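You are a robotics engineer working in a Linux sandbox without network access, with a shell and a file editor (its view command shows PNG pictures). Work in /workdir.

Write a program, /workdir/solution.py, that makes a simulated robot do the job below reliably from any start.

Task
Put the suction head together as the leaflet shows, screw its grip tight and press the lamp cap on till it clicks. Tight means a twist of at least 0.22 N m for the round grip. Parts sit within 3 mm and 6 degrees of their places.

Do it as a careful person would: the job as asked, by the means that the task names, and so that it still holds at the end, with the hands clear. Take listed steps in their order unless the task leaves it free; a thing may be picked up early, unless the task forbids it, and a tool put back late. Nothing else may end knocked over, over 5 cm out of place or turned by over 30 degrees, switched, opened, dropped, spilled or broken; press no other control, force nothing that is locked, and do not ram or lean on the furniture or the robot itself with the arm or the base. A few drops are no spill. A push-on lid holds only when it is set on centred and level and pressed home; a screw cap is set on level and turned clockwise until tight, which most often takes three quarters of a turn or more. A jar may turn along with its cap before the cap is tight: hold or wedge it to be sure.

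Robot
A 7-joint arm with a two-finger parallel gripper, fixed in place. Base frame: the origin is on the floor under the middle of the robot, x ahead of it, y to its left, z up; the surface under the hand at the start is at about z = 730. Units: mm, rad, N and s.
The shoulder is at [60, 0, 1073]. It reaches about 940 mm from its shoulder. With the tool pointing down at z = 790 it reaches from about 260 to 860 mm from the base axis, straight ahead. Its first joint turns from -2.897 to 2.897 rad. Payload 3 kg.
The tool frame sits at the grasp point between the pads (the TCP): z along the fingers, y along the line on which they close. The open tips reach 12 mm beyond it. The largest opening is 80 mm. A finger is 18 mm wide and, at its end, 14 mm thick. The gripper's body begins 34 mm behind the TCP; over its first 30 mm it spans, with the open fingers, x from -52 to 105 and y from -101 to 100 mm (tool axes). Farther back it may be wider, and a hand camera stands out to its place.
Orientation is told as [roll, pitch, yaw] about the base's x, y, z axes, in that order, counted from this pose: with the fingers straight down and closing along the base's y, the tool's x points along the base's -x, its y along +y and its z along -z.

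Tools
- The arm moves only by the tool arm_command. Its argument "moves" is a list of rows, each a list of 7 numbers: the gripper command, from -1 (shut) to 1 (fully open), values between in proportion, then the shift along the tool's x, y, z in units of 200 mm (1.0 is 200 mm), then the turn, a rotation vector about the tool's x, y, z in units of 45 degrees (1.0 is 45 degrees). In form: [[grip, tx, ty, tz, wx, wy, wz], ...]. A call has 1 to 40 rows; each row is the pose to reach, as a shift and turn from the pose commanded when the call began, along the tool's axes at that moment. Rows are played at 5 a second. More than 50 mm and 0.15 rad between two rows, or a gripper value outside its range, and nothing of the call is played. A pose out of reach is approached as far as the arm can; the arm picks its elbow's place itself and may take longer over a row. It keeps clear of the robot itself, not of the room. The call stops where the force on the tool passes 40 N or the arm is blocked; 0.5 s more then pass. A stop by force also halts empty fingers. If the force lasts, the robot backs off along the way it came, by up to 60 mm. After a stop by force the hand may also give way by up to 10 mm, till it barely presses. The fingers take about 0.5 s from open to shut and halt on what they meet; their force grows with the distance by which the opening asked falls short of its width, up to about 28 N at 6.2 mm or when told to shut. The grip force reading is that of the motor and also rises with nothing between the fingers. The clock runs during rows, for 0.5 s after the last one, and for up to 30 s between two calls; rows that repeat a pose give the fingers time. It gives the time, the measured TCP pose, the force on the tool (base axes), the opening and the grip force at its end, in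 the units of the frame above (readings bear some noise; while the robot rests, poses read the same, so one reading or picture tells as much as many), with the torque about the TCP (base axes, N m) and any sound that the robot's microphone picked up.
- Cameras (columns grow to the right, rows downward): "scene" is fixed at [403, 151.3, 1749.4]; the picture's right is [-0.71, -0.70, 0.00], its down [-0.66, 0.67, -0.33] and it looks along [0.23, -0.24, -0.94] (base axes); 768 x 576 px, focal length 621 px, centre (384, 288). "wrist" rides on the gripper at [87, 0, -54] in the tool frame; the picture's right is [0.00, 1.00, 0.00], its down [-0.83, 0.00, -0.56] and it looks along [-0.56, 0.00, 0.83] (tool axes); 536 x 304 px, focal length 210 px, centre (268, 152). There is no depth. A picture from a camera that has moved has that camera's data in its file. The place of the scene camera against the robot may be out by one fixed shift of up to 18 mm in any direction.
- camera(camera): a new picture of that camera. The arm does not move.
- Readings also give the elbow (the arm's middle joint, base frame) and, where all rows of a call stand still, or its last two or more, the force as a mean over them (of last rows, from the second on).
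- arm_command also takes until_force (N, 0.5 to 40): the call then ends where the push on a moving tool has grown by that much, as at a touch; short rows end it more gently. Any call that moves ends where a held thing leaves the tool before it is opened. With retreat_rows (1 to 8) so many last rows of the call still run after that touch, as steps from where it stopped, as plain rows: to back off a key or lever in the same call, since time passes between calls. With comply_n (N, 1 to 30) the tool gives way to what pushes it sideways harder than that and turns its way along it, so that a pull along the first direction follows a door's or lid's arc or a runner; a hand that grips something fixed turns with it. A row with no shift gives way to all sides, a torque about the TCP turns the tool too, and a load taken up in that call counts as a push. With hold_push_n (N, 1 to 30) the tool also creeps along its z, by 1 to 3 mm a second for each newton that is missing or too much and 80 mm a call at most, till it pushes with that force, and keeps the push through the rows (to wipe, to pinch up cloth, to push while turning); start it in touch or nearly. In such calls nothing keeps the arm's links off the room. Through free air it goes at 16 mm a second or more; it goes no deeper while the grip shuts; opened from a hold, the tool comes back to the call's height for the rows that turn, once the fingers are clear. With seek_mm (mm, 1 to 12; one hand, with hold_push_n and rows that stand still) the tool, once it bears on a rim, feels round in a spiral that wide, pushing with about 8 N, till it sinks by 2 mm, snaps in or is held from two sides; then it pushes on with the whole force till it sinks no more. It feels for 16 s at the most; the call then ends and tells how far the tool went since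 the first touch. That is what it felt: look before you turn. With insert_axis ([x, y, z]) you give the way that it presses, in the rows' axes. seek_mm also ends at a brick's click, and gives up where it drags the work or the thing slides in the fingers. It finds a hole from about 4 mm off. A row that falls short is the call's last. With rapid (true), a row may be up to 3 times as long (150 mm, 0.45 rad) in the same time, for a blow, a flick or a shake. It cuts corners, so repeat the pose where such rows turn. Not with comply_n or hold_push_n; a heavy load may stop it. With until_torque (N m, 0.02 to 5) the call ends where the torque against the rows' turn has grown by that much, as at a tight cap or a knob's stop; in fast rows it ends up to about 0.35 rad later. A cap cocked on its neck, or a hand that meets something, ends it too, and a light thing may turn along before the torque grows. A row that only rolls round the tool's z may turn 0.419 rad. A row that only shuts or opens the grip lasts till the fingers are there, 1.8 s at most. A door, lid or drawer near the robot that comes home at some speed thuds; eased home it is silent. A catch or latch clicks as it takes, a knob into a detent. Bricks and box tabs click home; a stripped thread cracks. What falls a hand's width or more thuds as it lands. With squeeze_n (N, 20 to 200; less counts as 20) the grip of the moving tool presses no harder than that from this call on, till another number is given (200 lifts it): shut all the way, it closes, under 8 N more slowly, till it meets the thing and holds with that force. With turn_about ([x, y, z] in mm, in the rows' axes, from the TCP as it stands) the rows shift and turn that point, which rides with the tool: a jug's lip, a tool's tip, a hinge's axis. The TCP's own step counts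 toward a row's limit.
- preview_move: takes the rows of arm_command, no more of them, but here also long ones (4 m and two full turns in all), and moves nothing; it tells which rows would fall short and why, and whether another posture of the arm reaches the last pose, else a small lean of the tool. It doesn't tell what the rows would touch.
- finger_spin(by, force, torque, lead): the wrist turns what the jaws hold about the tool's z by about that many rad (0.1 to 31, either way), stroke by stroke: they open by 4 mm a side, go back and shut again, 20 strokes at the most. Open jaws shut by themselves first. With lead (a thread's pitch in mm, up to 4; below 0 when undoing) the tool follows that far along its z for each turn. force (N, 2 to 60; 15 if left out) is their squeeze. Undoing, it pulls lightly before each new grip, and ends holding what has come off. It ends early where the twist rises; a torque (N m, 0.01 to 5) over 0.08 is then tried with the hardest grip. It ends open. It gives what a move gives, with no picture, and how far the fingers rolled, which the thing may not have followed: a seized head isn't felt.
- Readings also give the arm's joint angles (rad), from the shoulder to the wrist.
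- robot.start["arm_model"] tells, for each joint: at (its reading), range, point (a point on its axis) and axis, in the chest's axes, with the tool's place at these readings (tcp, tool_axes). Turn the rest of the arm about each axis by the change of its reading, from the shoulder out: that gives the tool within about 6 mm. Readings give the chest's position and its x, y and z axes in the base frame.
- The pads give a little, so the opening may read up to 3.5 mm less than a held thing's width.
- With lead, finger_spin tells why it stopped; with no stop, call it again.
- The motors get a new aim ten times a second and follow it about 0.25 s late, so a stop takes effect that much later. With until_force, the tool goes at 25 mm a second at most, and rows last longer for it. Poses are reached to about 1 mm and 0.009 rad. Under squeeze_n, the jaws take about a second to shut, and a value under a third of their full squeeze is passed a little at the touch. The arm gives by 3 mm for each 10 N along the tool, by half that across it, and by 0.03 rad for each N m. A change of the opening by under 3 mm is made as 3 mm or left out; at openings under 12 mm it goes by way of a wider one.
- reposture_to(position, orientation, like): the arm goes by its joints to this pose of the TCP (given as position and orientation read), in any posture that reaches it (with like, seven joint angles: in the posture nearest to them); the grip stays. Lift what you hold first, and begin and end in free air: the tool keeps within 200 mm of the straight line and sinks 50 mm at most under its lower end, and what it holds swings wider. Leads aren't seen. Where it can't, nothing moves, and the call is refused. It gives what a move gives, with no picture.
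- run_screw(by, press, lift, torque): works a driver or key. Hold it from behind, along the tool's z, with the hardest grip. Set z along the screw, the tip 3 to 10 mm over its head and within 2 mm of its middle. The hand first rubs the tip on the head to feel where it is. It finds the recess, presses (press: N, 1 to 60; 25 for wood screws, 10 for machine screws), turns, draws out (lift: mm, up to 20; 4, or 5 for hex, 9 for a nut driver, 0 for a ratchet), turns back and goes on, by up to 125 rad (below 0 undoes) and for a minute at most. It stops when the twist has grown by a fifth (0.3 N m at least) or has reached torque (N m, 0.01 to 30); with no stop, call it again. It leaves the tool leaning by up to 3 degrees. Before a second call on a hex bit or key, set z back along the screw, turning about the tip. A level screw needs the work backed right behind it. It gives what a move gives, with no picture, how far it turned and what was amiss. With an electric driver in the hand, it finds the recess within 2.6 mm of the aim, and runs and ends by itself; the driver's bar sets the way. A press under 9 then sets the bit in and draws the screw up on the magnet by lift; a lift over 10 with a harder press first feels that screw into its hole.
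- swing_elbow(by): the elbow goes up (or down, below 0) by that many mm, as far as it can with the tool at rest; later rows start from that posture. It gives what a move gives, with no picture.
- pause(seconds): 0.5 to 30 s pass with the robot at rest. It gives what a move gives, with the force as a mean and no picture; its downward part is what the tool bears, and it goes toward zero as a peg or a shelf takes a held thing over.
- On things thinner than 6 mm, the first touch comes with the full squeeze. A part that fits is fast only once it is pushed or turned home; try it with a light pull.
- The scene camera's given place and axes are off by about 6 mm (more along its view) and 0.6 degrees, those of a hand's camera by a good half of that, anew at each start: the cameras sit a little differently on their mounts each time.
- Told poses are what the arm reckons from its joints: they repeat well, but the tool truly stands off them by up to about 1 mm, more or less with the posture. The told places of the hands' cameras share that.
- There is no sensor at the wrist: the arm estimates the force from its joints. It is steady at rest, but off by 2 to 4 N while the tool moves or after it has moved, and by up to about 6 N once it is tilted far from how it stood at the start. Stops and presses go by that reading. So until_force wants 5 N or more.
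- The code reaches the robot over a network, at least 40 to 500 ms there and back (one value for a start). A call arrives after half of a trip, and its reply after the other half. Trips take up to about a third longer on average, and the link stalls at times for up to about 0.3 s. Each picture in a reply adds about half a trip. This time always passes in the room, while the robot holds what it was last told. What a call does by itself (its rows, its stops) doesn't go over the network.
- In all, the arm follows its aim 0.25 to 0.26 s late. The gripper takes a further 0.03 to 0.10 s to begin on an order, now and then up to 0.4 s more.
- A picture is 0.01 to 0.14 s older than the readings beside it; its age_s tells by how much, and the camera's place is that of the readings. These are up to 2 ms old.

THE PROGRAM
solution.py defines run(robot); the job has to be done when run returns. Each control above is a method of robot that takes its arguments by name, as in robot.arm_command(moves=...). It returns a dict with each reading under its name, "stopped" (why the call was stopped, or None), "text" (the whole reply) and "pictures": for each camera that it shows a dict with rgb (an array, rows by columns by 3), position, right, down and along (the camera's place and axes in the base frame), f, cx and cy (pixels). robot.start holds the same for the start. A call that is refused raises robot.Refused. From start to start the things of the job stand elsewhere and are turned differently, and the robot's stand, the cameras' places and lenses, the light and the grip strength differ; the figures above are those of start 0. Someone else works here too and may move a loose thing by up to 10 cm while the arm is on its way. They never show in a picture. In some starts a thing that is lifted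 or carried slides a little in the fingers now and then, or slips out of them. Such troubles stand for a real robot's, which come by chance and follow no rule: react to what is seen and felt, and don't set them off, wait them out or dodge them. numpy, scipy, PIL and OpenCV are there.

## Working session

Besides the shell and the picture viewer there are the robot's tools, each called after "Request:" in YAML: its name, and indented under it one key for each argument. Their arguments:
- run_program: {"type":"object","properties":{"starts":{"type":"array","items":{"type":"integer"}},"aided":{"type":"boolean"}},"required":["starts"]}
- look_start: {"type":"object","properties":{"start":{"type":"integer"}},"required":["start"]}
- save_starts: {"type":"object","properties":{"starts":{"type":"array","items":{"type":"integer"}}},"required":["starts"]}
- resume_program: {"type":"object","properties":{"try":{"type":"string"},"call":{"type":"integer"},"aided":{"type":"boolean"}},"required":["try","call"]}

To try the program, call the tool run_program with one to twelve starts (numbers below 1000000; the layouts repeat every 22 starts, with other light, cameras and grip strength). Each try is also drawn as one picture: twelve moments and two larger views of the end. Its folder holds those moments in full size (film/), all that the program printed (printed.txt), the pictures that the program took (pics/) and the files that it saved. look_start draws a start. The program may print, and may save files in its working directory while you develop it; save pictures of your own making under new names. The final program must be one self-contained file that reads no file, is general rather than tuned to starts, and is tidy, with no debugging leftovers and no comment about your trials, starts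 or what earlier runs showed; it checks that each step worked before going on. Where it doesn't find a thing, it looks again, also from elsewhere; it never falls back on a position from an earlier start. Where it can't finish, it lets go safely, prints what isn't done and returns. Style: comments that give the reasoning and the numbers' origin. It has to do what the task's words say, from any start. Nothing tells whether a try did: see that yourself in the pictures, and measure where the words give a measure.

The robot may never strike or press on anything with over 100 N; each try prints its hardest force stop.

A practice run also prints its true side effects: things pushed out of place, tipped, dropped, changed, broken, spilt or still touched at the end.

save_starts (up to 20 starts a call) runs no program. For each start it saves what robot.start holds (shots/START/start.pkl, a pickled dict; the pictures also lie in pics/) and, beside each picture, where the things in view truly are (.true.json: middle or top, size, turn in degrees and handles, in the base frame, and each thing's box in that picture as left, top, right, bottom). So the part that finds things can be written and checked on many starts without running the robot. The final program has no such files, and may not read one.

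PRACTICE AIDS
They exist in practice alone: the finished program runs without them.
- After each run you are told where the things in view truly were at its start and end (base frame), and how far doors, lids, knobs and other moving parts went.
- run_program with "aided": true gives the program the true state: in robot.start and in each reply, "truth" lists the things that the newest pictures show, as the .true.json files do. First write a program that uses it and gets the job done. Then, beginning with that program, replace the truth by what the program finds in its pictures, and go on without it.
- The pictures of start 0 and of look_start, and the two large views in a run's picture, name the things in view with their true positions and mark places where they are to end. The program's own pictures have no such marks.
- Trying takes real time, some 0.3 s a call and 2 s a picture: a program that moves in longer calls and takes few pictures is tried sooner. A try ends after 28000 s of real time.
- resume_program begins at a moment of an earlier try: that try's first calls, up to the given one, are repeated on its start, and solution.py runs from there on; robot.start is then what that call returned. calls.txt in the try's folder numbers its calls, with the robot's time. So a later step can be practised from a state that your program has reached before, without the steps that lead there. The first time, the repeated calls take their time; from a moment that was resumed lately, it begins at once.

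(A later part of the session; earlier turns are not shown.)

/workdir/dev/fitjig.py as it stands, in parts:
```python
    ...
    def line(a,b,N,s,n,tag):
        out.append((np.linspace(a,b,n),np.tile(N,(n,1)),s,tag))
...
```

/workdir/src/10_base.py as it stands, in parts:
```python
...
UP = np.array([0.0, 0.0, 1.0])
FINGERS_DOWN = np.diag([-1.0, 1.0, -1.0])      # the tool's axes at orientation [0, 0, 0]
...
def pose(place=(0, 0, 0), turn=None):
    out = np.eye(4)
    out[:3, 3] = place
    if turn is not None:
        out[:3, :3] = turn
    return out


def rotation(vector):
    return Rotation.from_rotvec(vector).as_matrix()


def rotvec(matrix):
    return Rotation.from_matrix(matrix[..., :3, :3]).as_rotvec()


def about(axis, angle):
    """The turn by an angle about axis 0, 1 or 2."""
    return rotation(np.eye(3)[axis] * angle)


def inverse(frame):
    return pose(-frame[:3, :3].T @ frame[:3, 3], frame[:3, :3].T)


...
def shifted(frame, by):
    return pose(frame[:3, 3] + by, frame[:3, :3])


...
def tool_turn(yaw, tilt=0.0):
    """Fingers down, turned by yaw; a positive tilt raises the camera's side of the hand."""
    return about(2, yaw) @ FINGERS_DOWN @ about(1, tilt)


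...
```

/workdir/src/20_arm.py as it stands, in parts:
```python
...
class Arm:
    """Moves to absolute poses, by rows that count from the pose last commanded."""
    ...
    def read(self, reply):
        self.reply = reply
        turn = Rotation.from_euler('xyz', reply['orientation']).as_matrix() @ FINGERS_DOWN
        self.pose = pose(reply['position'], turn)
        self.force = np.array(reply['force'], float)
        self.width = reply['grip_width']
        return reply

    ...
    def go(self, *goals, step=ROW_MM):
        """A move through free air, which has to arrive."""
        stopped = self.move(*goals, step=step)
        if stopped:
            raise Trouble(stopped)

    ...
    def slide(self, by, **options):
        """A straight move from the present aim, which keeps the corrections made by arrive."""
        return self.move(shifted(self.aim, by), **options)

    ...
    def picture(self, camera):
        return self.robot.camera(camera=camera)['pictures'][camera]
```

View /workdir/pics/v.png

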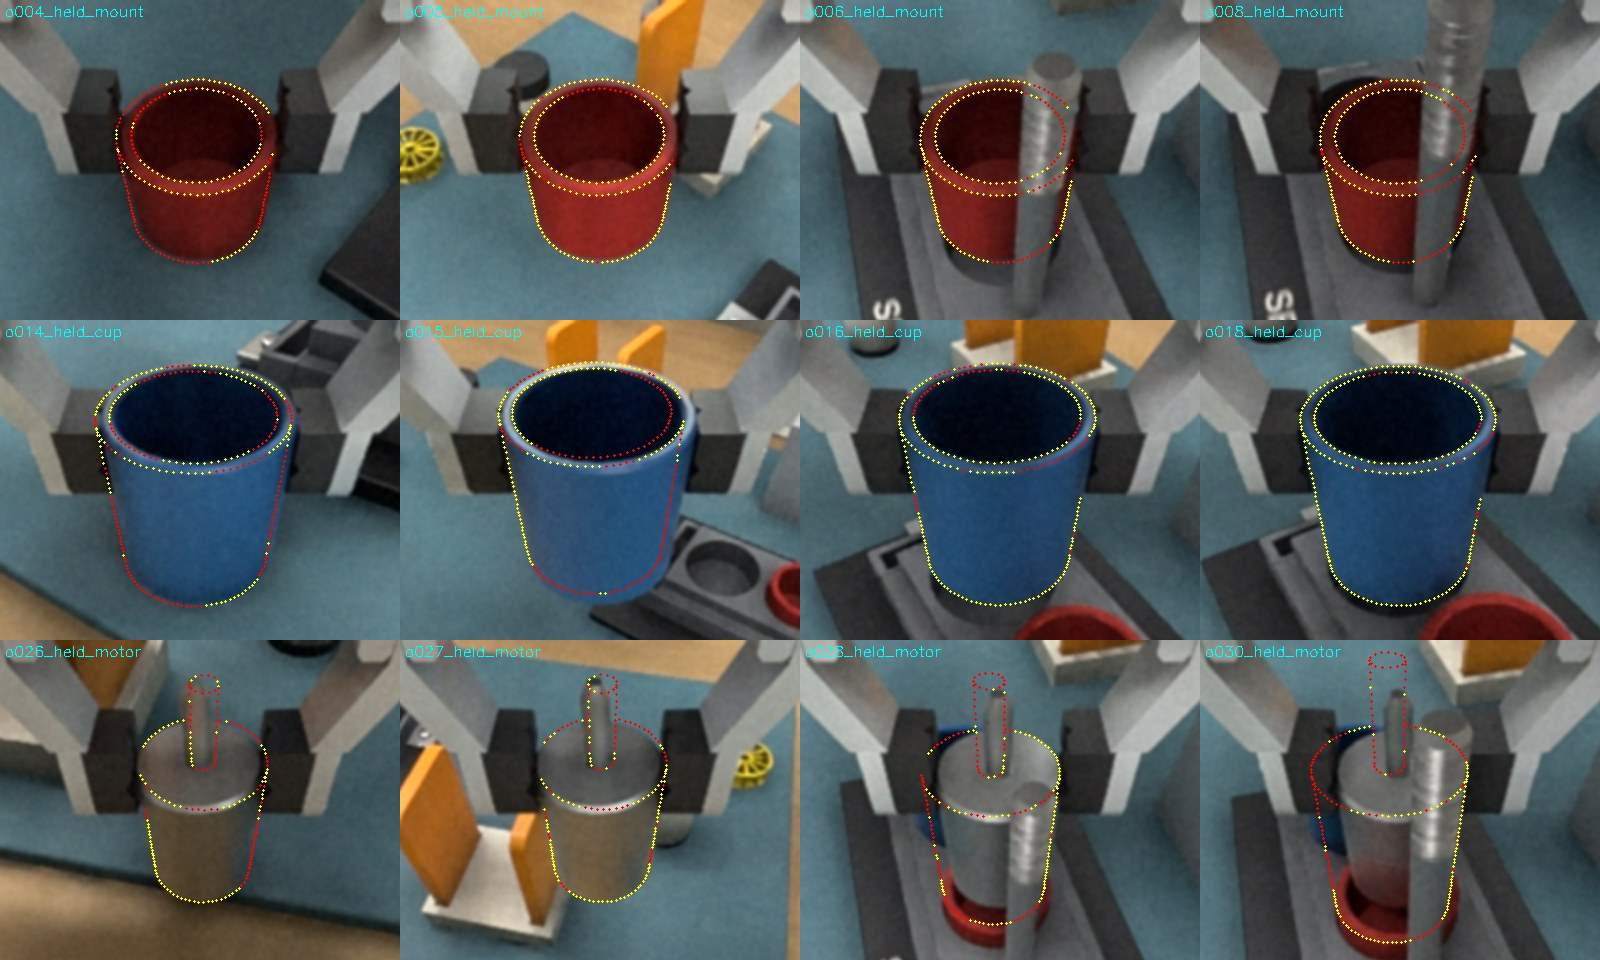

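```bash
cd /workdir; ls runs/007_start0/pics | head -80 | tr '\n' ' '; cat runs/007_start0/pics/0*_wrist.json | tail -3 | cut -c1-600; grep -c . runs/007_start0/calls.txt; grep camera runs/007_start0/calls.txt | tr '\n' ';'
```

```text
000_scene.json 000_scene.png 000_wrist.json 000_wrist.png 004_wrist.json 004_wrist.png 008_wrist.json 008_wrist.png 011_wrist.json 011_wrist.png 015_wrist.json 015_wrist.png 020_wrist.json 020_wrist.png 023_wrist.json 023_wrist.png 027_wrist.json 027_wrist.png 030_wrist.json 030_wrist.png 034_wrist.json 034_wrist.png 037_wrist.json 037_wrist.png 042_wrist.json 042_wrist.png 046_wrist.json 046_wrist.png 050_wrist.json 050_wrist.png 063_wrist.json 063_wrist.png 065_wrist.json 065_wrist.png 069_wrist.json 069_wrist.png 074_wrist.json 074_wrist.png 085_wrist.json 085_wrist.png 090_wrist.json 090_wrist.png 093_wrist.json 093_wrist.png 097_wrist.json 097_wrist.png 109_wrist.json 109_wrist.png 111_wrist.json 111_wrist.png 115_wrist.json 115_wrist.png 120_wrist.json 120_wrist.png 126_wrist.json 126_wrist.png 135_wrist.json 135_wrist.png 139_wrist.json 139_wrist.png 143_wrist.json 143_wrist.png 146_wrist.json 146_wrist.png 158_wrist.json 158_wrist.png 161_wrist.json 161_wrist.png 164_wrist.json 164_wrist.png 170_wrist.json 170_wrist.png {"position": [300.1, 256.7, 1094.1], "right": [0.0004, 1.0, 0.0016], "down": [0.827, -0.0013, 0.5623], "along": [0.5623, 0.0011, -0.827], "f": 210.2, "cx": 268.0, "cy": 152.0, "age_s": 0.035}{"position": [578.7, -49.8, 1071.4], "right": [-0.0023, 1.0, 0.0008], "down": [0.9693, 0.002, 0.2458], "along": [0.2458, 0.0013, -0.9693], "f": 210.2, "cx": 268.0, "cy": 152.0, "age_s": 0.044}{"position": [638.8, -49.2, 984.7], "right": [-0.0025, 1.0, -0.0017], "down": [0.9973, 0.0026, 0.0737], "along": [0.0737, -0.0016, -0.9973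], "f": 210.2, "cx": 268.0, "cy": 152.0, "age_s": 0.02}{"position": [623.0, 69.
148
4 4.5 s camera;7 6.8 s camera;10 10.8 s camera;13 16.5 s camera;17 21.9 s camera;20 24.6 s camera;23 27.9 s camera;26 31.2 s camera;29 34.0 s camera;32 37.3 s camera;36 65.8 s camera;39 69.8 s camera;42 77.3 s camera;53 87.8 s camera;55 89.7 s camera;58 92.7 s camera;63 96.7 s camera;72 112.1 s camera;76 118.1 s camera;79 122.1 s camera;82 125.9 s camera;93 136.8 s camera;95 138.8 s camera;98 141.6 s camera;103 145.6 s camera;108 149.7 s camera;116 158.0 s camera;120 163.1 s camera;123 167.1 s camera;126 174.5 s camera;137 185.8 s camera;139 187.9 s camera;142 193.0 s camera;147 197.1 s camera;
```

```bash
cd /workdir; cat > /tmp/a.py <<'E'
import cv2,numpy as np
r='runs/007_start0/pics/'
groups=[[63,65,69,74],[109,111,115,120,126],[158,161,164,170]]
rows=[]
for g in groups:
    strips=[]
    for n in g:
        im=cv2.imread(f'{r}{n:03d}_wrist.png')[::-1,::-1]
        s=cv2.resize(im[20:100,168:368],None,fx=4,fy=4,interpolation=cv2.INTER_CUBIC)
        cv2.line(s,(400,0),(400,320),(0,255,255),1)
        strips.append(s)
    rows+=strips[:4]
cv2.imwrite('pics/v.png',np.hstack([np.vstack(rows[0:4]),np.vstack(rows[4:8])]))
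E
python3 /tmp/a.py
```

```text
(no output)
```

View /workdir/pics/v.png

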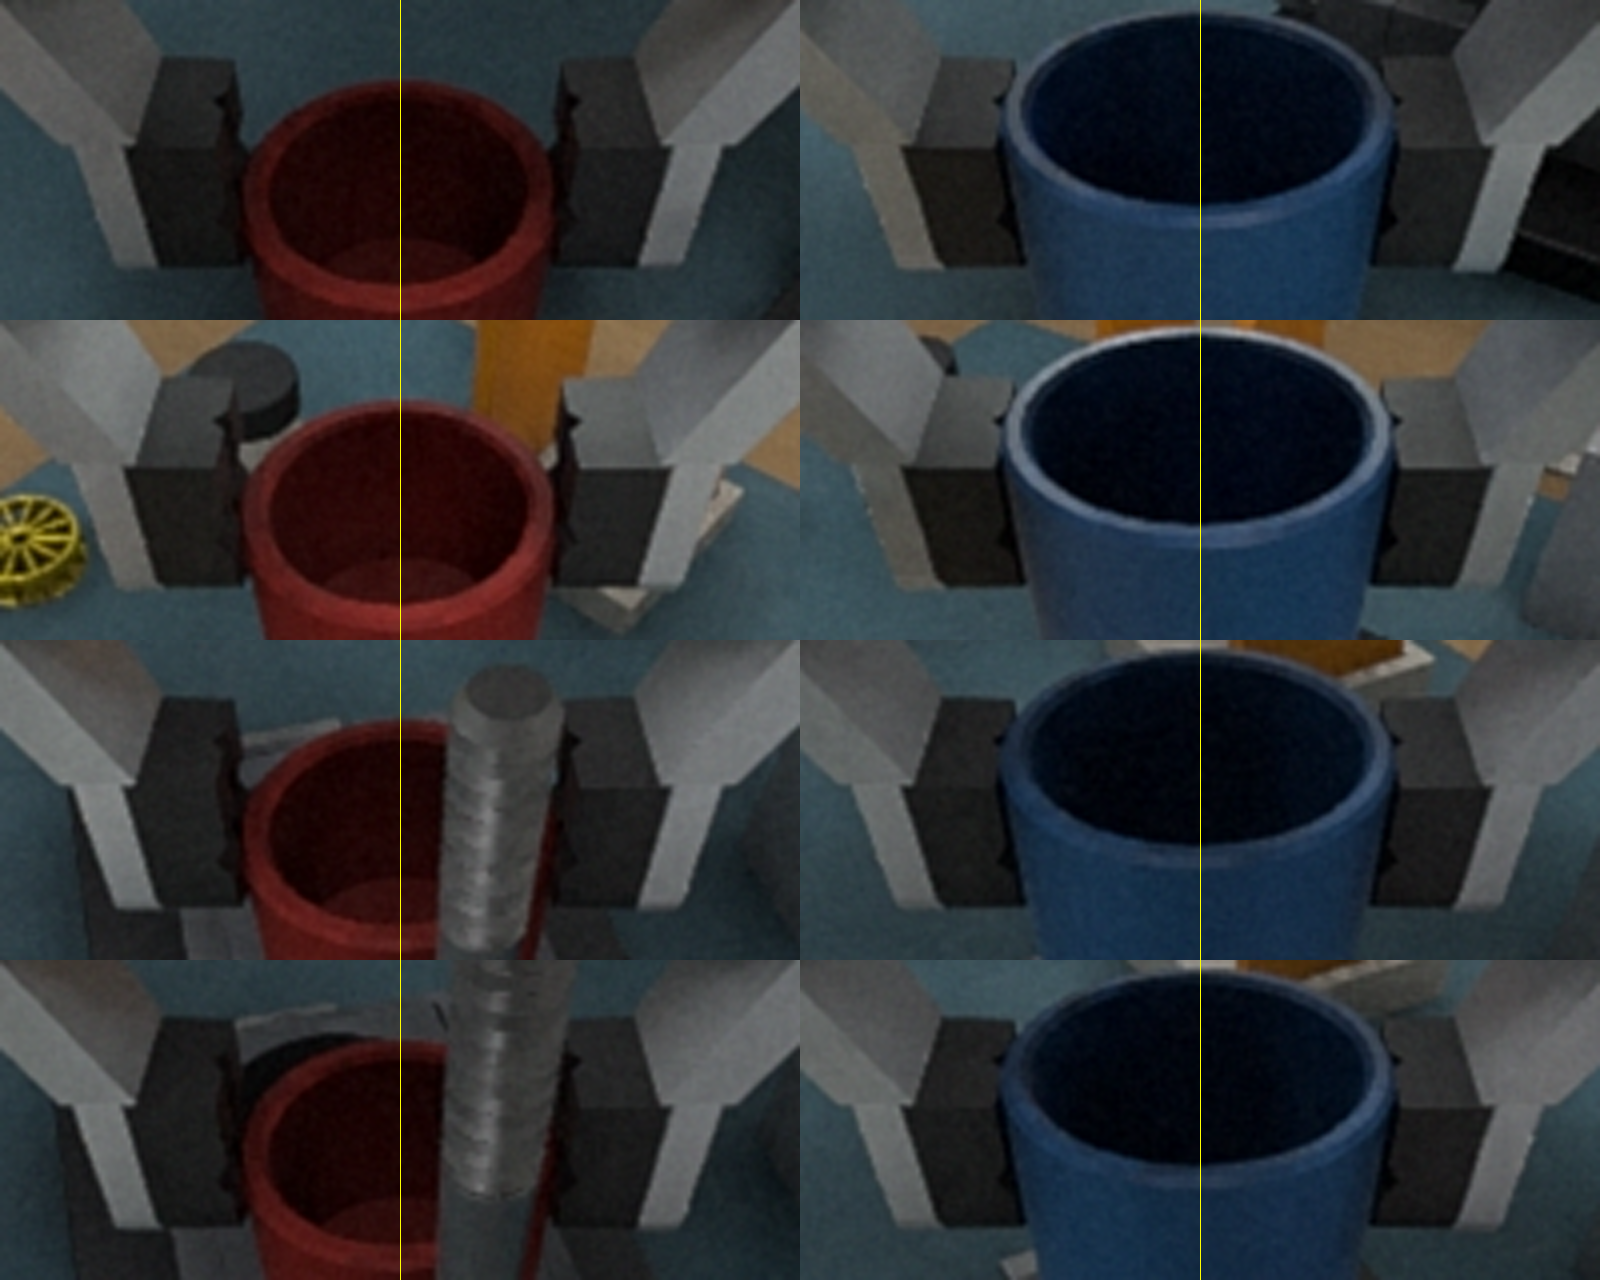

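```bash
cd /workdir; ls runs/006_start1 runs/005_start0 | head -30; cat runs/006_start1/solution.py | head -90
```

```text
runs/005_start0:
calls.txt
film
film.png
log.pkl
pics
printed.txt
solution.py

runs/006_start1:
calls.txt
film
film.png
pics
printed.txt
solution.py
import itertools

import cv2
import numpy as np
from scipy.ndimage import map_coordinates
from scipy.spatial.transform import Rotation


# ----------------------------------------------------------------------------------------------
# Poses are 4 x 4 matrices in the base frame; lengths are in mm.
# ----------------------------------------------------------------------------------------------

UP = np.array([0.0, 0.0, 1.0])
FINGERS_DOWN = np.diag([-1.0, 1.0, -1.0])      # the tool's axes at orientation [0, 0, 0]
SHOULDER = np.array([60.0, 0.0, 1073.0])
rad = np.radians
norm = np.linalg.norm


def pose(place=(0, 0, 0), turn=None):
    out = np.eye(4)
    out[:3, 3] = place
    if turn is not None:
        out[:3, :3] = turn
    return out


def rotation(vector):
    return Rotation.from_rotvec(vector).as_matrix()


def rotvec(matrix):
    return Rotation.from_matrix(matrix[..., :3, :3]).as_rotvec()


def about(axis, angle):
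    """The turn by an angle about axis 0, 1 or 2."""
    return rotation(np.eye(3)[axis] * angle)


def inverse(frame):
    return pose(-frame[:3, :3].T @ frame[:3, 3], frame[:3, :3].T)


def apply(frame, points):
    return np.asarray(points, float) @ frame[:3, :3].T + frame[:3, 3]


def shifted(frame, by):
    return pose(frame[:3, 3] + by, frame[:3, :3])


def at_height(frame, z):
    return pose([*frame[:2, 3], z], frame[:3, :3])


def unit(vectors):
    return vectors / np.maximum(norm(vectors, axis=-1, keepdims=True), 1e-9)


def angle_between(a, b):
    return float(np.arccos(np.clip(unit(a) @ unit(b), -1, 1)))


def swing(a, b):
    """The shortest turn that takes direction a to direction b, as a rotation vector."""
    axis = np.cross(a, b)
    if norm(axis) < 1e-6:
        axis = np.cross(a, np.eye(3)[np.argmin(np.abs(a))])
    return unit(axis) * angle_between(a, b)


def heading(frame):
    return float(np.arctan2(frame[1, 0], frame[0, 0]))


def lean(frame):
    return angle_between(frame[:3, 2], UP)


def level(frame):
    """The same pose with its z axis swung upright."""
    return pose(frame[:3, 3], rotation(swing(frame[:3, 2], UP)) @ frame[:3, :3])


def wrap(angle):
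    return (angle + np.pi) % (2 * np.pi) - np.pi


def tool_turn(yaw, tilt=0.0):
```

```bash
cd /workdir; cat src/10_base.py src/20_arm.py > solution.py; cat >> solution.py <<'E'

import pickle
def dbg(*a): pass
NOMINAL=pose([87,0,-54],np.array([[0,1,0],[-.827,0,-.5622],[-.5622,0,.827]]).T)
def run(robot):
    arm=Arm(robot); f=open('log.txt','w')
    def P(r): return pose(r['position'],Rotation.from_euler('xyz',r['orientation']).as_matrix()@FINGERS_DOWN)
    def show(tag,r,ref):
        d=P(r)[:3,3]-ref[:3,3]; w=rotvec(P(r)[:3,:3]@ref[:3,:3].T)*1000
        s=f"{r['t']:.1f} {tag} {np.round(d,2)} {np.round(w,1)} F{r['force']}"
        if r.get('pictures'):
            p=r['pictures']['wrist']; C=pose(p['position'],np.stack([p['right'],p['down'],p['along']],1)); M=inverse(P(r))@C
            s+=f" cam {np.round(M[:3,3],2)} {np.round(rotvec(M@inverse(NOMINAL))*1000,1)}"
        print(s,file=f)
    for goal in [pose([640,0,900],tool_turn(1.3,.13)),pose([560,130,860],tool_turn(0.6,0)),pose([640,40,900],tool_turn(1.0,0)),pose([640,-120,900],tool_turn(-1.0,0))]:
        arm.go(goal); show('go',arm.reply,goal)
        r=robot.camera(camera='wrist'); show('cam',r,goal)
        if goal[1,3]==0: print(r['text'],[k for k in r],file=f)
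        for k in range(3): show('pause',robot.pause(seconds=.5),goal)
        arm.read(robot.camera(camera='wrist')); show('cam',arm.reply,goal)
        for k in range(4):
            arm.go(arm.aim@inverse(arm.pose)@goal); show('corr',arm.reply,goal)
            arm.read(robot.pause(seconds=.5)); show(' pause',arm.reply,goal)
        for k in range(1,4):
            arm.slide(-8*UP,until_force=8); show('down',arm.reply,shifted(goal,-8*k*UP))
            arm.read(robot.pause(seconds=.5)); show(' pause',arm.reply,shifted(goal,-8*k*UP))
        for k in range(1,4):
            arm.slide(-8*UP,step=1); show('slow',arm.reply,shifted(goal,-8*(k+3)*UP))
        arm.go(goal)
    f.close()
E
```

```text
(no output)
```

Request:
run_program:
  starts: [0]
  aided: true

```text
start 0: the program crashed; ended at 3 s after 2 calls; force stops 0; side effects: none; picture: runs/008_start0/film.png
truly, at the start (base frame, mm): dust cup middle [535.0, 56.0, 759.0], turned 57.0 degrees; filter cartridge middle [681.0, 282.0, 765.0], turned 26.0 degrees; motor mount middle [584.0, 136.0, 752.0], turned 156.0 degrees; fan motor middle [812.0, 268.0, 766.0], turned 143.0 degrees; impeller middle [609.0, 329.0, 744.0], turned 69.0 degrees; battery cell middle [560.0, -88.0, 770.0], turned -90.0 degrees; battery cell middle [547.0, -213.0, 770.0], turned 21.0 degrees; battery cell middle [551.0, -363.0, 770.0], turned 33.0 degrees; battery cell middle [584.0, -321.0, 770.0], turned 39.0 degrees; battery cell middle [635.0, -443.0, 770.0], turned -173.0 degrees; contact bar middle [519.0, -265.0, 744.0], turned 176.0 degrees; end panel middle [752.0, 220.0, 780.0], turned -90.0 degrees; end panel middle [752.0, 160.0, 780.0], turned -90.0 degrees; head cover middle [765.0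, -70.0, 775.0], turned -90.0 degrees; round grip middle [716.0, -300.0, 764.0], turned -122.0 degrees; lamp cap middle [507.0, -117.0, 744.0], turned 15.0 degrees
truly, at the end (base frame, mm): dust cup middle [535.0, 56.0, 759.0], turned 57.0 degrees; filter cartridge middle [681.0, 282.0, 765.0], turned 26.0 degrees; motor mount middle [584.0, 136.0, 752.0], turned 156.0 degrees; fan motor middle [812.0, 268.0, 766.0], turned 143.0 degrees; impeller middle [609.0, 329.0, 744.0], turned 69.0 degrees; battery cell middle [560.0, -88.0, 770.0], turned -90.0 degrees; battery cell middle [547.0, -213.0, 770.0], turned 21.0 degrees; battery cell middle [551.0, -363.0, 770.0], turned 33.0 degrees; battery cell middle [584.0, -321.0, 770.0], turned 39.0 degrees; battery cell middle [635.0, -443.0, 770.0], turned -173.0 degrees; contact bar middle [519.0, -265.0, 744.0], turned 176.0 degrees; end panel middle [752.0, 220.0, 780.0], turned -90.0 degrees; end panel middle [752.0, 160.0, 780.0], turned -90.0 degrees; head cover middle [765.0, -70.0, 775.0], turned -90.0 degrees; round grip middle [716.0, -300.0, 764.0], turned -122.0 degrees; suction head chassis middle [640.0, -50.0, 793.0], turned -90.0 degrees
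Traceback (most recent call last):
  File "solution.py", line 237, in run
    r=robot.camera(camera='wrist'); show('cam',r,goal)
                                    ~~~~^^^^^^^^^^^^^^
  File "solution.py", line 229, in show
    d=P(r)[:3,3]-ref[:3,3]; w=rotvec(P(r)[:3,:3]@ref[:3,:3].T)*1000
      ~^^^
  File "solution.py", line 227, in P
    def P(r): return pose(r['position'],Rotation.from_euler('xyz',r['orientation']).as_matrix()@FINGERS_DOWN)
                          ~^^^^^^^^^^^^
KeyError: 'position'
```

```bash
cd /workdir; cat src/10_base.py src/20_arm.py > solution.py; cat >> solution.py <<'E'

import pickle
def dbg(*a): pass
NOMINAL=pose([87,0,-54],np.array([[0,1,0],[-.827,0,-.5622],[-.5622,0,.827]]).T)
def run(robot):
    arm=Arm(robot); f=open('log.txt','w')
    def C(p): return pose(p['position'],Rotation.from_matrix(np.stack([p['right'],p['down'],p['along']],1)).as_matrix())
    M=inverse(arm.pose)@C(robot.start['pictures']['wrist']); print(np.round(M,4),file=f)
    def P(r):
        if 'position' not in r: return C(r['pictures']['wrist'])@inverse(M)
        return pose(r['position'],Rotation.from_euler('xyz',r['orientation']).as_matrix()@FINGERS_DOWN)
    def show(tag,r,ref):
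        d=P(r)[:3,3]-ref[:3,3]; w=rotvec(P(r)[:3,:3]@ref[:3,:3].T)*1000
        s=f"{r.get('t')} {tag} {np.round(d,2)} {np.round(w,1)} F{r.get('force')}"
        print(s,file=f)
    for goal in [pose([640,0,930],tool_turn(1.3,.13)),pose([560,130,900],tool_turn(0.6,0)),pose([640,40,920],tool_turn(1.0,0)),pose([640,-120,920],tool_turn(-1.0,0))]:
        arm.go(goal); show('go',arm.reply,goal)
        r=robot.camera(camera='wrist'); show('cam',r,goal)
        if goal[1,3]==0: print(r['text'],[k for k in r],file=f)
        for k in range(3): arm.read(robot.pause(seconds=.5)); show('pause',arm.reply,goal)
        show('cam',robot.camera(camera='wrist'),goal)
        for k in range(4):
            arm.go(arm.aim@inverse(arm.pose)@goal); show('corr',arm.reply,goal)
            arm.read(robot.pause(seconds=.5)); show(' pause',arm.reply,goal)
        for k in range(1,4):
            arm.slide(-8*UP,until_force=8); show('down',arm.reply,shifted(goal,-8*k*UP))
            arm.read(robot.pause(seconds=.5)); show(' pause',arm.reply,shifted(goal,-8*k*UP))
        for k in range(1,4):
            arm.slide(-8*UP,step=1); show('slow',arm.reply,shifted(goal,-8*(k+3)*UP))
        arm.go(goal)
    f.close()
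E
```

```text
(no output)
```

Request:
run_program:
  starts: [0]
  aided: true

```text
start 0: the program ran to its end; ended at 114 s after 96 calls; force stops 0; side effects: none; picture: runs/009_start0/film.png
truly, at the start (base frame, mm): dust cup middle [535.0, 56.0, 759.0], turned 57.0 degrees; filter cartridge middle [681.0, 282.0, 765.0], turned 26.0 degrees; motor mount middle [584.0, 136.0, 752.0], turned 156.0 degrees; fan motor middle [812.0, 268.0, 766.0], turned 143.0 degrees; impeller middle [609.0, 329.0, 744.0], turned 69.0 degrees; battery cell middle [560.0, -88.0, 770.0], turned -90.0 degrees; battery cell middle [547.0, -213.0, 770.0], turned 21.0 degrees; battery cell middle [551.0, -363.0, 770.0], turned 33.0 degrees; battery cell middle [584.0, -321.0, 770.0], turned 39.0 degrees; battery cell middle [635.0, -443.0, 770.0], turned -173.0 degrees; contact bar middle [519.0, -265.0, 744.0], turned 176.0 degrees; end panel middle [752.0, 220.0, 780.0], turned -90.0 degrees; end panel middle [752.0, 160.0, 780.0], turned -90.0 degrees; head cover middle [765.0, -70.0, 775.0], turned -90.0 degrees; round grip middle [716.0, -300.0, 764.0], turned -122.0 degrees; lamp cap middle [507.0, -117.0, 744.0], turned 15.0 degrees
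truly, at the end (base frame, mm): dust cup middle [535.0, 56.0, 759.0], turned 57.0 degrees; filter cartridge middle [681.0, 282.0, 765.0], turned 26.0 degrees; motor mount middle [584.0, 136.0, 752.0], turned 156.0 degrees; fan motor middle [812.0, 268.0, 766.0], turned 143.0 degrees; impeller middle [609.0, 329.0, 744.0], turned 69.0 degrees; battery cell middle [560.0, -88.0, 770.0], turned -90.0 degrees; battery cell middle [547.0, -213.0, 770.0], turned 21.0 degrees; battery cell middle [551.0, -363.0, 770.0], turned 33.0 degrees; battery cell middle [584.0, -321.0, 770.0], turned 39.0 degrees; battery cell middle [635.0, -443.0, 770.0], turned -173.0 degrees; contact bar middle [519.0, -265.0, 744.0], turned 176.0 degrees; end panel middle [752.0, 220.0, 780.0], turned -90.0 degrees; end panel middle [752.0, 160.0, 780.0], turned -90.0 degrees; head cover middle [765.0, -70.0, 775.0], turned -90.0 degrees; round grip middle [716.0, -300.0, 764.0], turned -122.0 degrees; lamp cap middle [507.0, -117.0, 744.0], turned 15.0 degrees
```

```bash
cd /workdir; cat runs/009_start0/log.txt
```

```text
[[-4.000e-04 -8.270e-01 -5.623e-01  8.600e+01]
 [ 1.000e+00 -1.300e-03  1.100e-03 -1.700e+00]
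 [-1.600e-03 -5.623e-01  8.270e-01 -5.460e+01]
 [ 0.000e+00  0.000e+00  0.000e+00  1.000e+00]]
2.8 go [-0.2 -0.6 -0.4] [ 1.8  2.6 -0.4] F[0.5, 0.5, -0.6]
None cam [-0.81 -2.06 -0.02] [ 2.6  1.4 -1.4] FNone
taken ['stopped', 'text', 'taken', 'truth', 'pictures']
3.9 pause [-0.3 -0.4 -0.4] [ 1.8  2.6 -1.4] F[0.6, 0.4, -0.7]
4.9 pause [-0.2 -0.4 -0.4] [ 1.8  2.6 -1.4] F[0.7, 0.5, -0.7]
6.0 pause [-0.2 -0.5 -0.4] [ 1.8  2.6 -1.4] F[0.7, 0.5, -0.7]
None cam [-0.86 -2.08 -0.  ] [ 2.5  0.3 -2.3] FNone
7.0 corr [0.6 0.5 0.9] [ 1.2  0.7 -1.1] F[0.8, 0.2, -0.7]
8.1  pause [0.5 0.5 0.8] [ 1.8  2.6 -1.4] F[0.8, 0.1, -0.7]
9.1 corr [-0.1 -0.4 -0.2] [-4.2 -4.  -2.3] F[0.9, 0.3, 0.2]
10.1  pause [-0.1 -0.4 -0.3] [-4.2 -4.  -2.3] F[0.9, 0.2, 0.2]
11.1 corr [-0.3 -0.5 -0.4] [1.8 2.6 6.6] F[0.7, 1.2, -0.1]
12.1  pause [-0.1 -0.4 -0.3] [1.2 0.7 6.9] F[0.8, 1.1, -0.1]
13.1 corr [0.7 0.3 0.6] [-1.5 -1.6  0.3] F[1.4, 1.1, -0.3]
14.1  pause [0.7 0.3 0.5] [-1.5 -1.6  0.3] F[1.4, 1.1, -0.3]
15.2 down [0.2 0.4 0.5] [-1.5 -1.6  0.3] F[1.0, 0.8, -0.5]
16.3  pause [0.2 0.5 0.3] [-1.5 -1.6  0.3] F[0.9, 0.6, -0.5]
17.4 down [0.4 0.5 0.2] [-1.5 -1.6  0.3] F[-0.7, 0.9, 0.4]
18.4  pause [0.4 0.5 0.3] [-1.5 -1.6  0.3] F[-0.7, 0.9, 0.4]
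19.5 down [0.4 0.8 0.4] [-1.5 -1.6  0.3] F[-0.7, 2.3, 0.1]
20.5  pause [0.4 0.8 0.6] [-1.5 -1.6  0.3] F[-0.8, 2.3, 0.0]
22.9 slow [0.4 0.5 0.3] [-1.5 -1.6  0.3] F[-0.5, 2.3, -0.3]
25.3 slow [0.5 0.5 0.5] [-1.5 -1.6  0.3] F[-0.6, 1.9, 0.2]
27.6 slow [0.3 0.4 0.2] [-1.5 -1.6  0.3] F[0.4, 1.4, 1.0]
30.7 go [ 0.3 -0.6 -0.3] [-2.3  3.3 -0. ] F[0.3, -0.1, 1.4]
None cam [-0.46 -1.03  0.01] [-1.6  1.5  0. ] FNone
31.9 pause [ 0.4 -0.7 -0.3] [-1.7  2.5  2. ] F[0.3, -0.1, 1.4]
33.0 pause [ 0.4 -0.7 -0.3] [-1.7  2.5  2. ] F[0.3, -0.1, 1.4]
34.0 pause [ 0.4 -0.7 -0.3] [-1.7  2.5  2. ] F[0.3, -0.1, 1.4]
None cam [-0.34 -1.13  0.01] [-1.4  1.8  1.2] FNone
35.1 corr [-0.6  0.3  0.6] [ 4.5 -3.   2. ] F[0.4, -0.1, 1.5]
36.1  pause [-0.6  0.3  0.4] [ 4.5 -3.   2. ] F[0.4, -0.1, 1.5]
37.1 corr [ 0.1 -0.4  0.4] [-1.7  2.5 -8. ] F[-0.3, 0.1, 1.6]
38.1  pause [ 0.1 -0.4  0.5] [-1.7  2.5 -7. ] F[-0.3, 0.1, 1.6]
39.1 corr [ 0.2 -0.2 -0.6] [-1.7  2.5  0. ] F[-0.5, 0.2, 1.6]
40.1  pause [ 0.2 -0.2 -0.5] [-1.7  2.5  0. ] F[-0.5, 0.2, 1.6]
41.1 corr [0.3 0.8 0.6] [ 4.5 -3.   2. ] F[-0.2, 0.3, 1.5]
42.2  pause [0.3 0.8 0.5] [ 4.5 -3.   1. ] F[-0.1, 0.3, 1.4]
43.2 down [0.2 0.7 0. ] [ 4.5 -3.   1. ] F[-0.5, 0.4, 0.2]
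44.3  pause [0.2 0.7 0.1] [ 4.5 -3.   1. ] F[-0.5, 0.4, 0.3]
45.4 down [0.3 0.9 0.2] [ 4.5 -3.   1. ] F[-1.0, 1.0, 1.1]
46.4  pause [0.3 0.9 0.4] [ 4.5 -3.   1. ] F[-1.0, 1.0, 1.0]
47.5 down [0.2 0.7 0. ] [ 4.5 -3.   1. ] F[-0.8, 0.8, 0.4]
48.6  pause [0.2 0.8 0. ] [ 4.5 -3.   1. ] F[-0.7, 0.8, 0.4]
50.9 slow [0.3 0.9 0.5] [ 4.5 -3.   1. ] F[0.4, 0.9, 0.6]
53.3 slow [0.2 0.7 0.6] [ 4.5 -3.   1. ] F[1.3, 1.9, 1.2]
55.6 slow [0.4 1.2 0.2] [ 4.5 -3.   1. ] F[0.5, 2.4, 0.0]
58.2 go [ 0.5 -0.5 -0.2] [ 3.4 -2.2 -0. ] F[-0.8, 1.5, 0.7]
None cam [-0.32 -1.48 -0.02] [ 3.2 -3.1 -1. ] FNone
59.3 pause [ 0.4 -0.5 -0.2] [ 3.4 -2.2 -1. ] F[-0.9, 1.3, 0.7]
60.4 pause [ 0.4 -0.5 -0.3] [ 3.4 -2.2 -1. ] F[-0.9, 1.3, 0.7]
61.4 pause [ 0.4 -0.5 -0.2] [ 3.4 -2.2 -1. ] F[-1.0, 1.4, 0.7]
None cam [-0.41 -1.37 -0.04] [ 2.6 -3.6 -2.2] FNone
62.5 corr [ 0.3 -0.3  0.9] [-3.1  4.4 -2. ] F[-1.0, 1.1, -0.2]
63.5  pause [ 0.3 -0.3  0.8] [-3.1  4.4 -2. ] F[-1.1, 1.1, -0.2]
64.5 corr [-0.3  0.3 -0.2] [ 1.5 -3.3  7. ] F[-1.0, 1.0, -0.1]
65.5  pause [-0.3  0.4 -0.3] [ 2.5 -1.6  7. ] F[-1.0, 1.0, -0.1]
66.5 corr [ 0.2 -0.4 -0.4] [ 2.5 -1.6 -2. ] F[-0.7, 1.2, -0.3]
67.5  pause [ 0.2 -0.3 -0.3] [ 2.5 -1.6 -2. ] F[-0.7, 1.2, -0.3]
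68.5 corr [-0.5  0.3 -0.2] [-3.1  4.4 -1. ] F[-0.7, 0.6, -0.1]
69.6  pause [-0.5  0.2 -0.2] [-3.1  4.4 -1. ] F[-0.7, 0.6, -0.1]
70.6 down [-0.1  0.2  0.2] [-3.1  4.4 -1. ] F[-1.0, 0.3, 0.1]
71.7  pause [-0.1  0.3  0.3] [-3.1  4.4 -1. ] F[-1.1, 0.3, 0.1]
72.8 down [-0.3  0.2  0.1] [-3.1  4.4 -1. ] F[-0.2, 1.1, 0.0]
73.8  pause [-0.3  0.3  0.1] [-3.1  4.4 -1. ] F[-0.2, 1.1, 0.0]
74.9 down [0.1 0.1 0.4] [-3.1  4.4 -1. ] F[-0.4, 0.3, -0.7]
76.0  pause [0.  0.1 0.4] [-3.1  4.4 -1. ] F[-0.3, 0.3, -0.7]
78.3 slow [-0.3  0.3  0.4] [-3.1  4.4 -1. ] F[-1.1, 0.6, -0.4]
80.7 slow [-0.9 -0.1  0.3] [-3.1  4.4 -1. ] F[-0.6, 1.0, -0.3]
83.0 slow [-0.1 -0.4  0.1] [-3.1  4.4 -1. ] F[-0.6, 1.8, 0.2]
88.0 go [ 0.5 -0.5  0. ] [ 1.1 -1.7  2. ] F[-0.1, 3.3, -0.3]
None cam [ 2.55 -0.69 -0.13] [ 0.5 -0.2  0.6] FNone
89.1 pause [ 0.5 -0.5 -0.1] [ 1.1 -1.7  2. ] F[-0.1, 3.3, -0.2]
90.2 pause [ 0.5 -0.5 -0.1] [ 1.1 -1.7  2. ] F[-0.2, 3.3, -0.2]
91.2 pause [ 0.5 -0.5 -0.1] [ 1.1 -1.7  2. ] F[-0.1, 3.3, -0.2]
None cam [ 2.56 -0.78 -0.14] [0.6 0.  0.9] FNone
92.3 corr [ 0.1  0.1 -0.1] [ 1.1 -1.7  2. ] F[0.0, 3.0, -0.2]
93.3  pause [ 0.1  0.  -0.1] [ 1.1 -1.7  2. ] F[0.0, 3.1, -0.2]
94.3 corr [ 0.1  0.  -0.1] [ 1.1 -1.7  2. ] F[0.0, 3.1, -0.2]
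95.3  pause [ 0.1  0.  -0.1] [ 1.1 -1.7  2. ] F[0.0, 3.0, -0.2]
96.3 corr [-0.3 -0.2  0.6] [-5.4  4.8 -7. ] F[0.3, 3.2, -0.4]
97.3  pause [-0.3 -0.2  0.6] [-5.4  4.8 -7. ] F[0.3, 3.1, -0.3]
98.3 corr [-0.2  0.1  0.5] [ 1.1 -1.7  2. ] F[-0.3, 3.0, 0.1]
99.3  pause [-0.3  0.   0.5] [ 1.1 -1.7  2. ] F[-0.4, 3.0, 0.0]
100.4 down [0.  0.  0.1] [ 1.1 -1.7  0. ] F[0.3, 2.6, -0.6]
101.5  pause [0.  0.1 0.1] [ 1.1 -1.7  2. ] F[0.3, 2.6, -0.6]
102.6 down [ 0.  -0.5 -0.3] [ 1.1 -1.7  2. ] F[0.1, 1.6, -0.8]
103.6  pause [ 0.  -0.4 -0.4] [ 1.1 -1.7  2. ] F[0.1, 1.5, -0.8]
104.7 down [ 0.2 -0.1 -0.5] [ 1.1 -1.7  2. ] F[0.0, 1.4, -0.9]
105.8  pause [ 0.2 -0.1 -0.3] [ 1.1 -1.7  2. ] F[0.1, 1.4, -0.8]
108.1 slow [-0.4  0.4 -0.1] [ 1.1 -1.7  2. ] F[0.9, 1.8, -0.4]
110.5 slow [-0.4  0.5 -0.3] [ 1.1 -1.7  2. ] F[0.7, 1.6, -0.4]
112.8 slow [ 0.9  0.  -0.2] [ 1.1 -1.7  2. ] F[0.2, 2.9, -0.2]
```

```bash
cd /workdir; cat src/10_base.py src/20_arm.py > solution.py; cat >> solution.py <<'E'

import pickle
def dbg(*a): pass
def run(robot):
    arm=Arm(robot); L=[]
    def C(p): return pose(p['position'],Rotation.from_matrix(np.stack([p['right'],p['down'],p['along']],1)).as_matrix())
    L.append(('cam',arm.aim,arm.pose,C(robot.start['pictures']['wrist']),arm.reply['joint_angles'] if 'joint_angles' in arm.reply else None))
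    print([k for k in robot.start])
    for x,y,yaw,tilt in [(600,0,0,0),(600,0,1,0),(600,0,2,0),(600,0,3,0),(600,0,-1.5,0),(600,0,0,.6),(600,0,0,-.4),(600,200,1.5,.5),(500,-300,-1.5,.5),(750,0,0,0)]:
        arm.go(pose([x,y,980],tool_turn(yaw,tilt))); arm.read(robot.pause(seconds=.5))
        L.append(('cam',arm.aim,arm.pose,C(arm.picture('wrist'))))
    g=pose([640,0,930],tool_turn(.7,.1)); arm.go(g)
    for k in range(12):
        arm.go(shifted(g,[.15*k,0,5*(k%2)])); L.append(('withz',arm.aim,arm.pose))
    arm.go(shifted(g,[20,20,0])); arm.go(g)
    for k in range(12):
        arm.go(shifted(g,[.15*k,0,0])); L.append(('alone',arm.aim,arm.pose))
    for k in range(10):
        arm.go(shifted(g,[20,20,10]),shifted(g,[.15*k,0,0]),step=8); L.append(('away',arm.aim,arm.pose))
    for k in range(10):
        arm.go(g@pose(turn=about(0,.0015*k)@about(2,.05*(k%2)))); L.append(('rotz',arm.aim,arm.pose))
    for k in range(10):
        arm.go(g@pose(turn=rotation([.05,.05,.05])),g@pose(turn=about(0,.0015*k))); L.append(('rotaway',arm.aim,arm.pose))
    arm.go(g)
    for k in range(1,7):
        arm.slide([0.15,0,-8],until_force=8); L.append(('force',arm.aim,arm.pose))
    pickle.dump(L,open('log.pkl','wb'))
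E
```

```text
(no output)
```

Request:
run_program:
  starts: [1,3]
  aided: true

```text
start 1: the program ran to its end; ended at 132 s after 96 calls; force stops 0; side effects: none; picture: runs/010_start1/film.png
truly, at the start (base frame, mm): dust cup middle [512.0, 264.0, 759.0], turned -64.0 degrees; filter cartridge middle [670.0, 331.0, 765.0], turned -10.0 degrees; motor mount middle [519.0, 127.0, 752.0], turned -29.0 degrees; fan motor middle [861.0, 249.0, 745.0], turned 89.0 degrees; impeller middle [597.0, 201.0, 744.0], turned -59.0 degrees; battery cell middle [414.0, -317.0, 763.0], turned -71.0 degrees; battery cell middle [548.0, -337.0, 770.0], turned -95.0 degrees; battery cell middle [527.0, -26.0, 770.0], turned 164.0 degrees; battery cell middle [625.0, -336.0, 770.0], turned 162.0 degrees; battery cell middle [526.0, -466.0, 763.0], turned 98.0 degrees; contact bar middle [531.0, -238.0, 744.0], turned -164.0 degrees; end panel middle [752.0, 270.0, 780.0], turned -90.0 degrees; end panel middle [752.0, 210.0, 780.0], turned -90.0 degrees; head cover middle [765.0, -20.0, 775.0], turned -90.0 degrees; round grip middle [759.0, -179.0, 764.0], turned 18.0 degrees; lamp cap middle [582.0, -320.0, 744.0], turned 140.0 degrees
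truly, at the end (base frame, mm): dust cup middle [512.0, 264.0, 759.0], turned -64.0 degrees; filter cartridge middle [670.0, 331.0, 765.0], turned -10.0 degrees; motor mount middle [519.0, 127.0, 752.0], turned -29.0 degrees; fan motor middle [861.0, 249.0, 745.0], turned 89.0 degrees; impeller middle [597.0, 201.0, 744.0], turned -59.0 degrees; battery cell middle [414.0, -317.0, 763.0], turned -71.0 degrees; battery cell middle [548.0, -337.0, 770.0], turned -95.0 degrees; battery cell middle [527.0, -26.0, 770.0], turned 164.0 degrees; battery cell middle [625.0, -336.0, 770.0], turned 162.0 degrees; battery cell middle [526.0, -466.0, 763.0], turned 98.0 degrees; contact bar middle [531.0, -238.0, 744.0], turned -164.0 degrees; end panel middle [752.0, 270.0, 780.0], turned -90.0 degrees; end panel middle [752.0, 210.0, 780.0], turned -90.0 degrees; head cover middle [765.0, -20.0, 775.0], turned -90.0 degrees; round grip middle [759.0, -179.0, 764.0], turned 18.0 degrees; lamp cap middle [582.0, -320.0, 744.0], turned 140.0 degrees
['stopped', 'text', 't', 'position', 'orientation', 'force', 'ft_torque', 'grip_width', 'grasp_force', 'joint angles', 'elbow', 'chest position', 'chest axes', 'truth', 'pictures', 'arm_model']

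start 3: the program ran to its end; ended at 151 s after 96 calls; force stops 0; side effects: none; picture: runs/010_start3/film.png
truly, at the start (base frame, mm): dust cup middle [521.0, 239.0, 759.0], turned 149.0 degrees; filter cartridge middle [769.0, 388.0, 765.0], turned -13.0 degrees; motor mount middle [610.0, 446.0, 752.0], turned 176.0 degrees; fan motor middle [683.0, 394.0, 766.0], turned 151.0 degrees; impeller middle [581.0, 358.0, 744.0], turned 12.0 degrees; battery cell middle [467.0, -77.0, 739.0], turned -85.0 degrees; battery cell middle [543.0, -142.0, 770.0], turned 105.0 degrees; battery cell middle [531.0, -247.0, 770.0], turned 100.0 degrees; battery cell middle [586.0, -262.0, 770.0], turned -180.0 degrees; battery cell middle [616.0, -393.0, 763.0], turned -156.0 degrees; contact bar middle [545.0, -185.0, 744.0], turned 175.0 degrees; end panel middle [752.0, 320.0, 780.0], turned -90.0 degrees; end panel middle [752.0, 260.0, 780.0], turned -90.0 degrees; head cover middle [768.0, 102.0, 775.0], turned -99.0 degrees; round grip middle [765.0, -198.0, 764.0], turned 43.0 degrees; lamp cap middle [626.0, -125.0, 744.0], turned -2.0 degrees
truly, at the end (base frame, mm): dust cup middle [521.0, 239.0, 759.0], turned 149.0 degrees; filter cartridge middle [769.0, 388.0, 765.0], turned -13.0 degrees; motor mount middle [610.0, 446.0, 752.0], turned 176.0 degrees; fan motor middle [683.0, 394.0, 766.0], turned 151.0 degrees; impeller middle [581.0, 358.0, 744.0], turned 12.0 degrees; battery cell middle [467.0, -77.0, 739.0], turned -85.0 degrees; battery cell middle [543.0, -142.0, 770.0], turned 105.0 degrees; battery cell middle [531.0, -247.0, 770.0], turned 100.0 degrees; battery cell middle [586.0, -262.0, 770.0], turned -180.0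 degrees; battery cell middle [616.0, -393.0, 763.0], turned -156.0 degrees; contact bar middle [545.0, -185.0, 744.0], turned 175.0 degrees; end panel middle [752.0, 320.0, 780.0], turned -90.0 degrees; end panel middle [752.0, 260.0, 780.0], turned -90.0 degrees; head cover middle [768.0, 102.0, 775.0], turned -99.0 degrees; round grip middle [765.0, -198.0, 764.0], turned 43.0 degrees; lamp cap middle [626.0, -125.0, 744.0], turned -2.0 degrees
['stopped', 'text', 't', 'position', 'orientation', 'force', 'ft_torque', 'grip_width', 'grasp_force', 'joint angles', 'elbow', 'chest position', 'chest axes', 'truth', 'pictures', 'arm_model']
```

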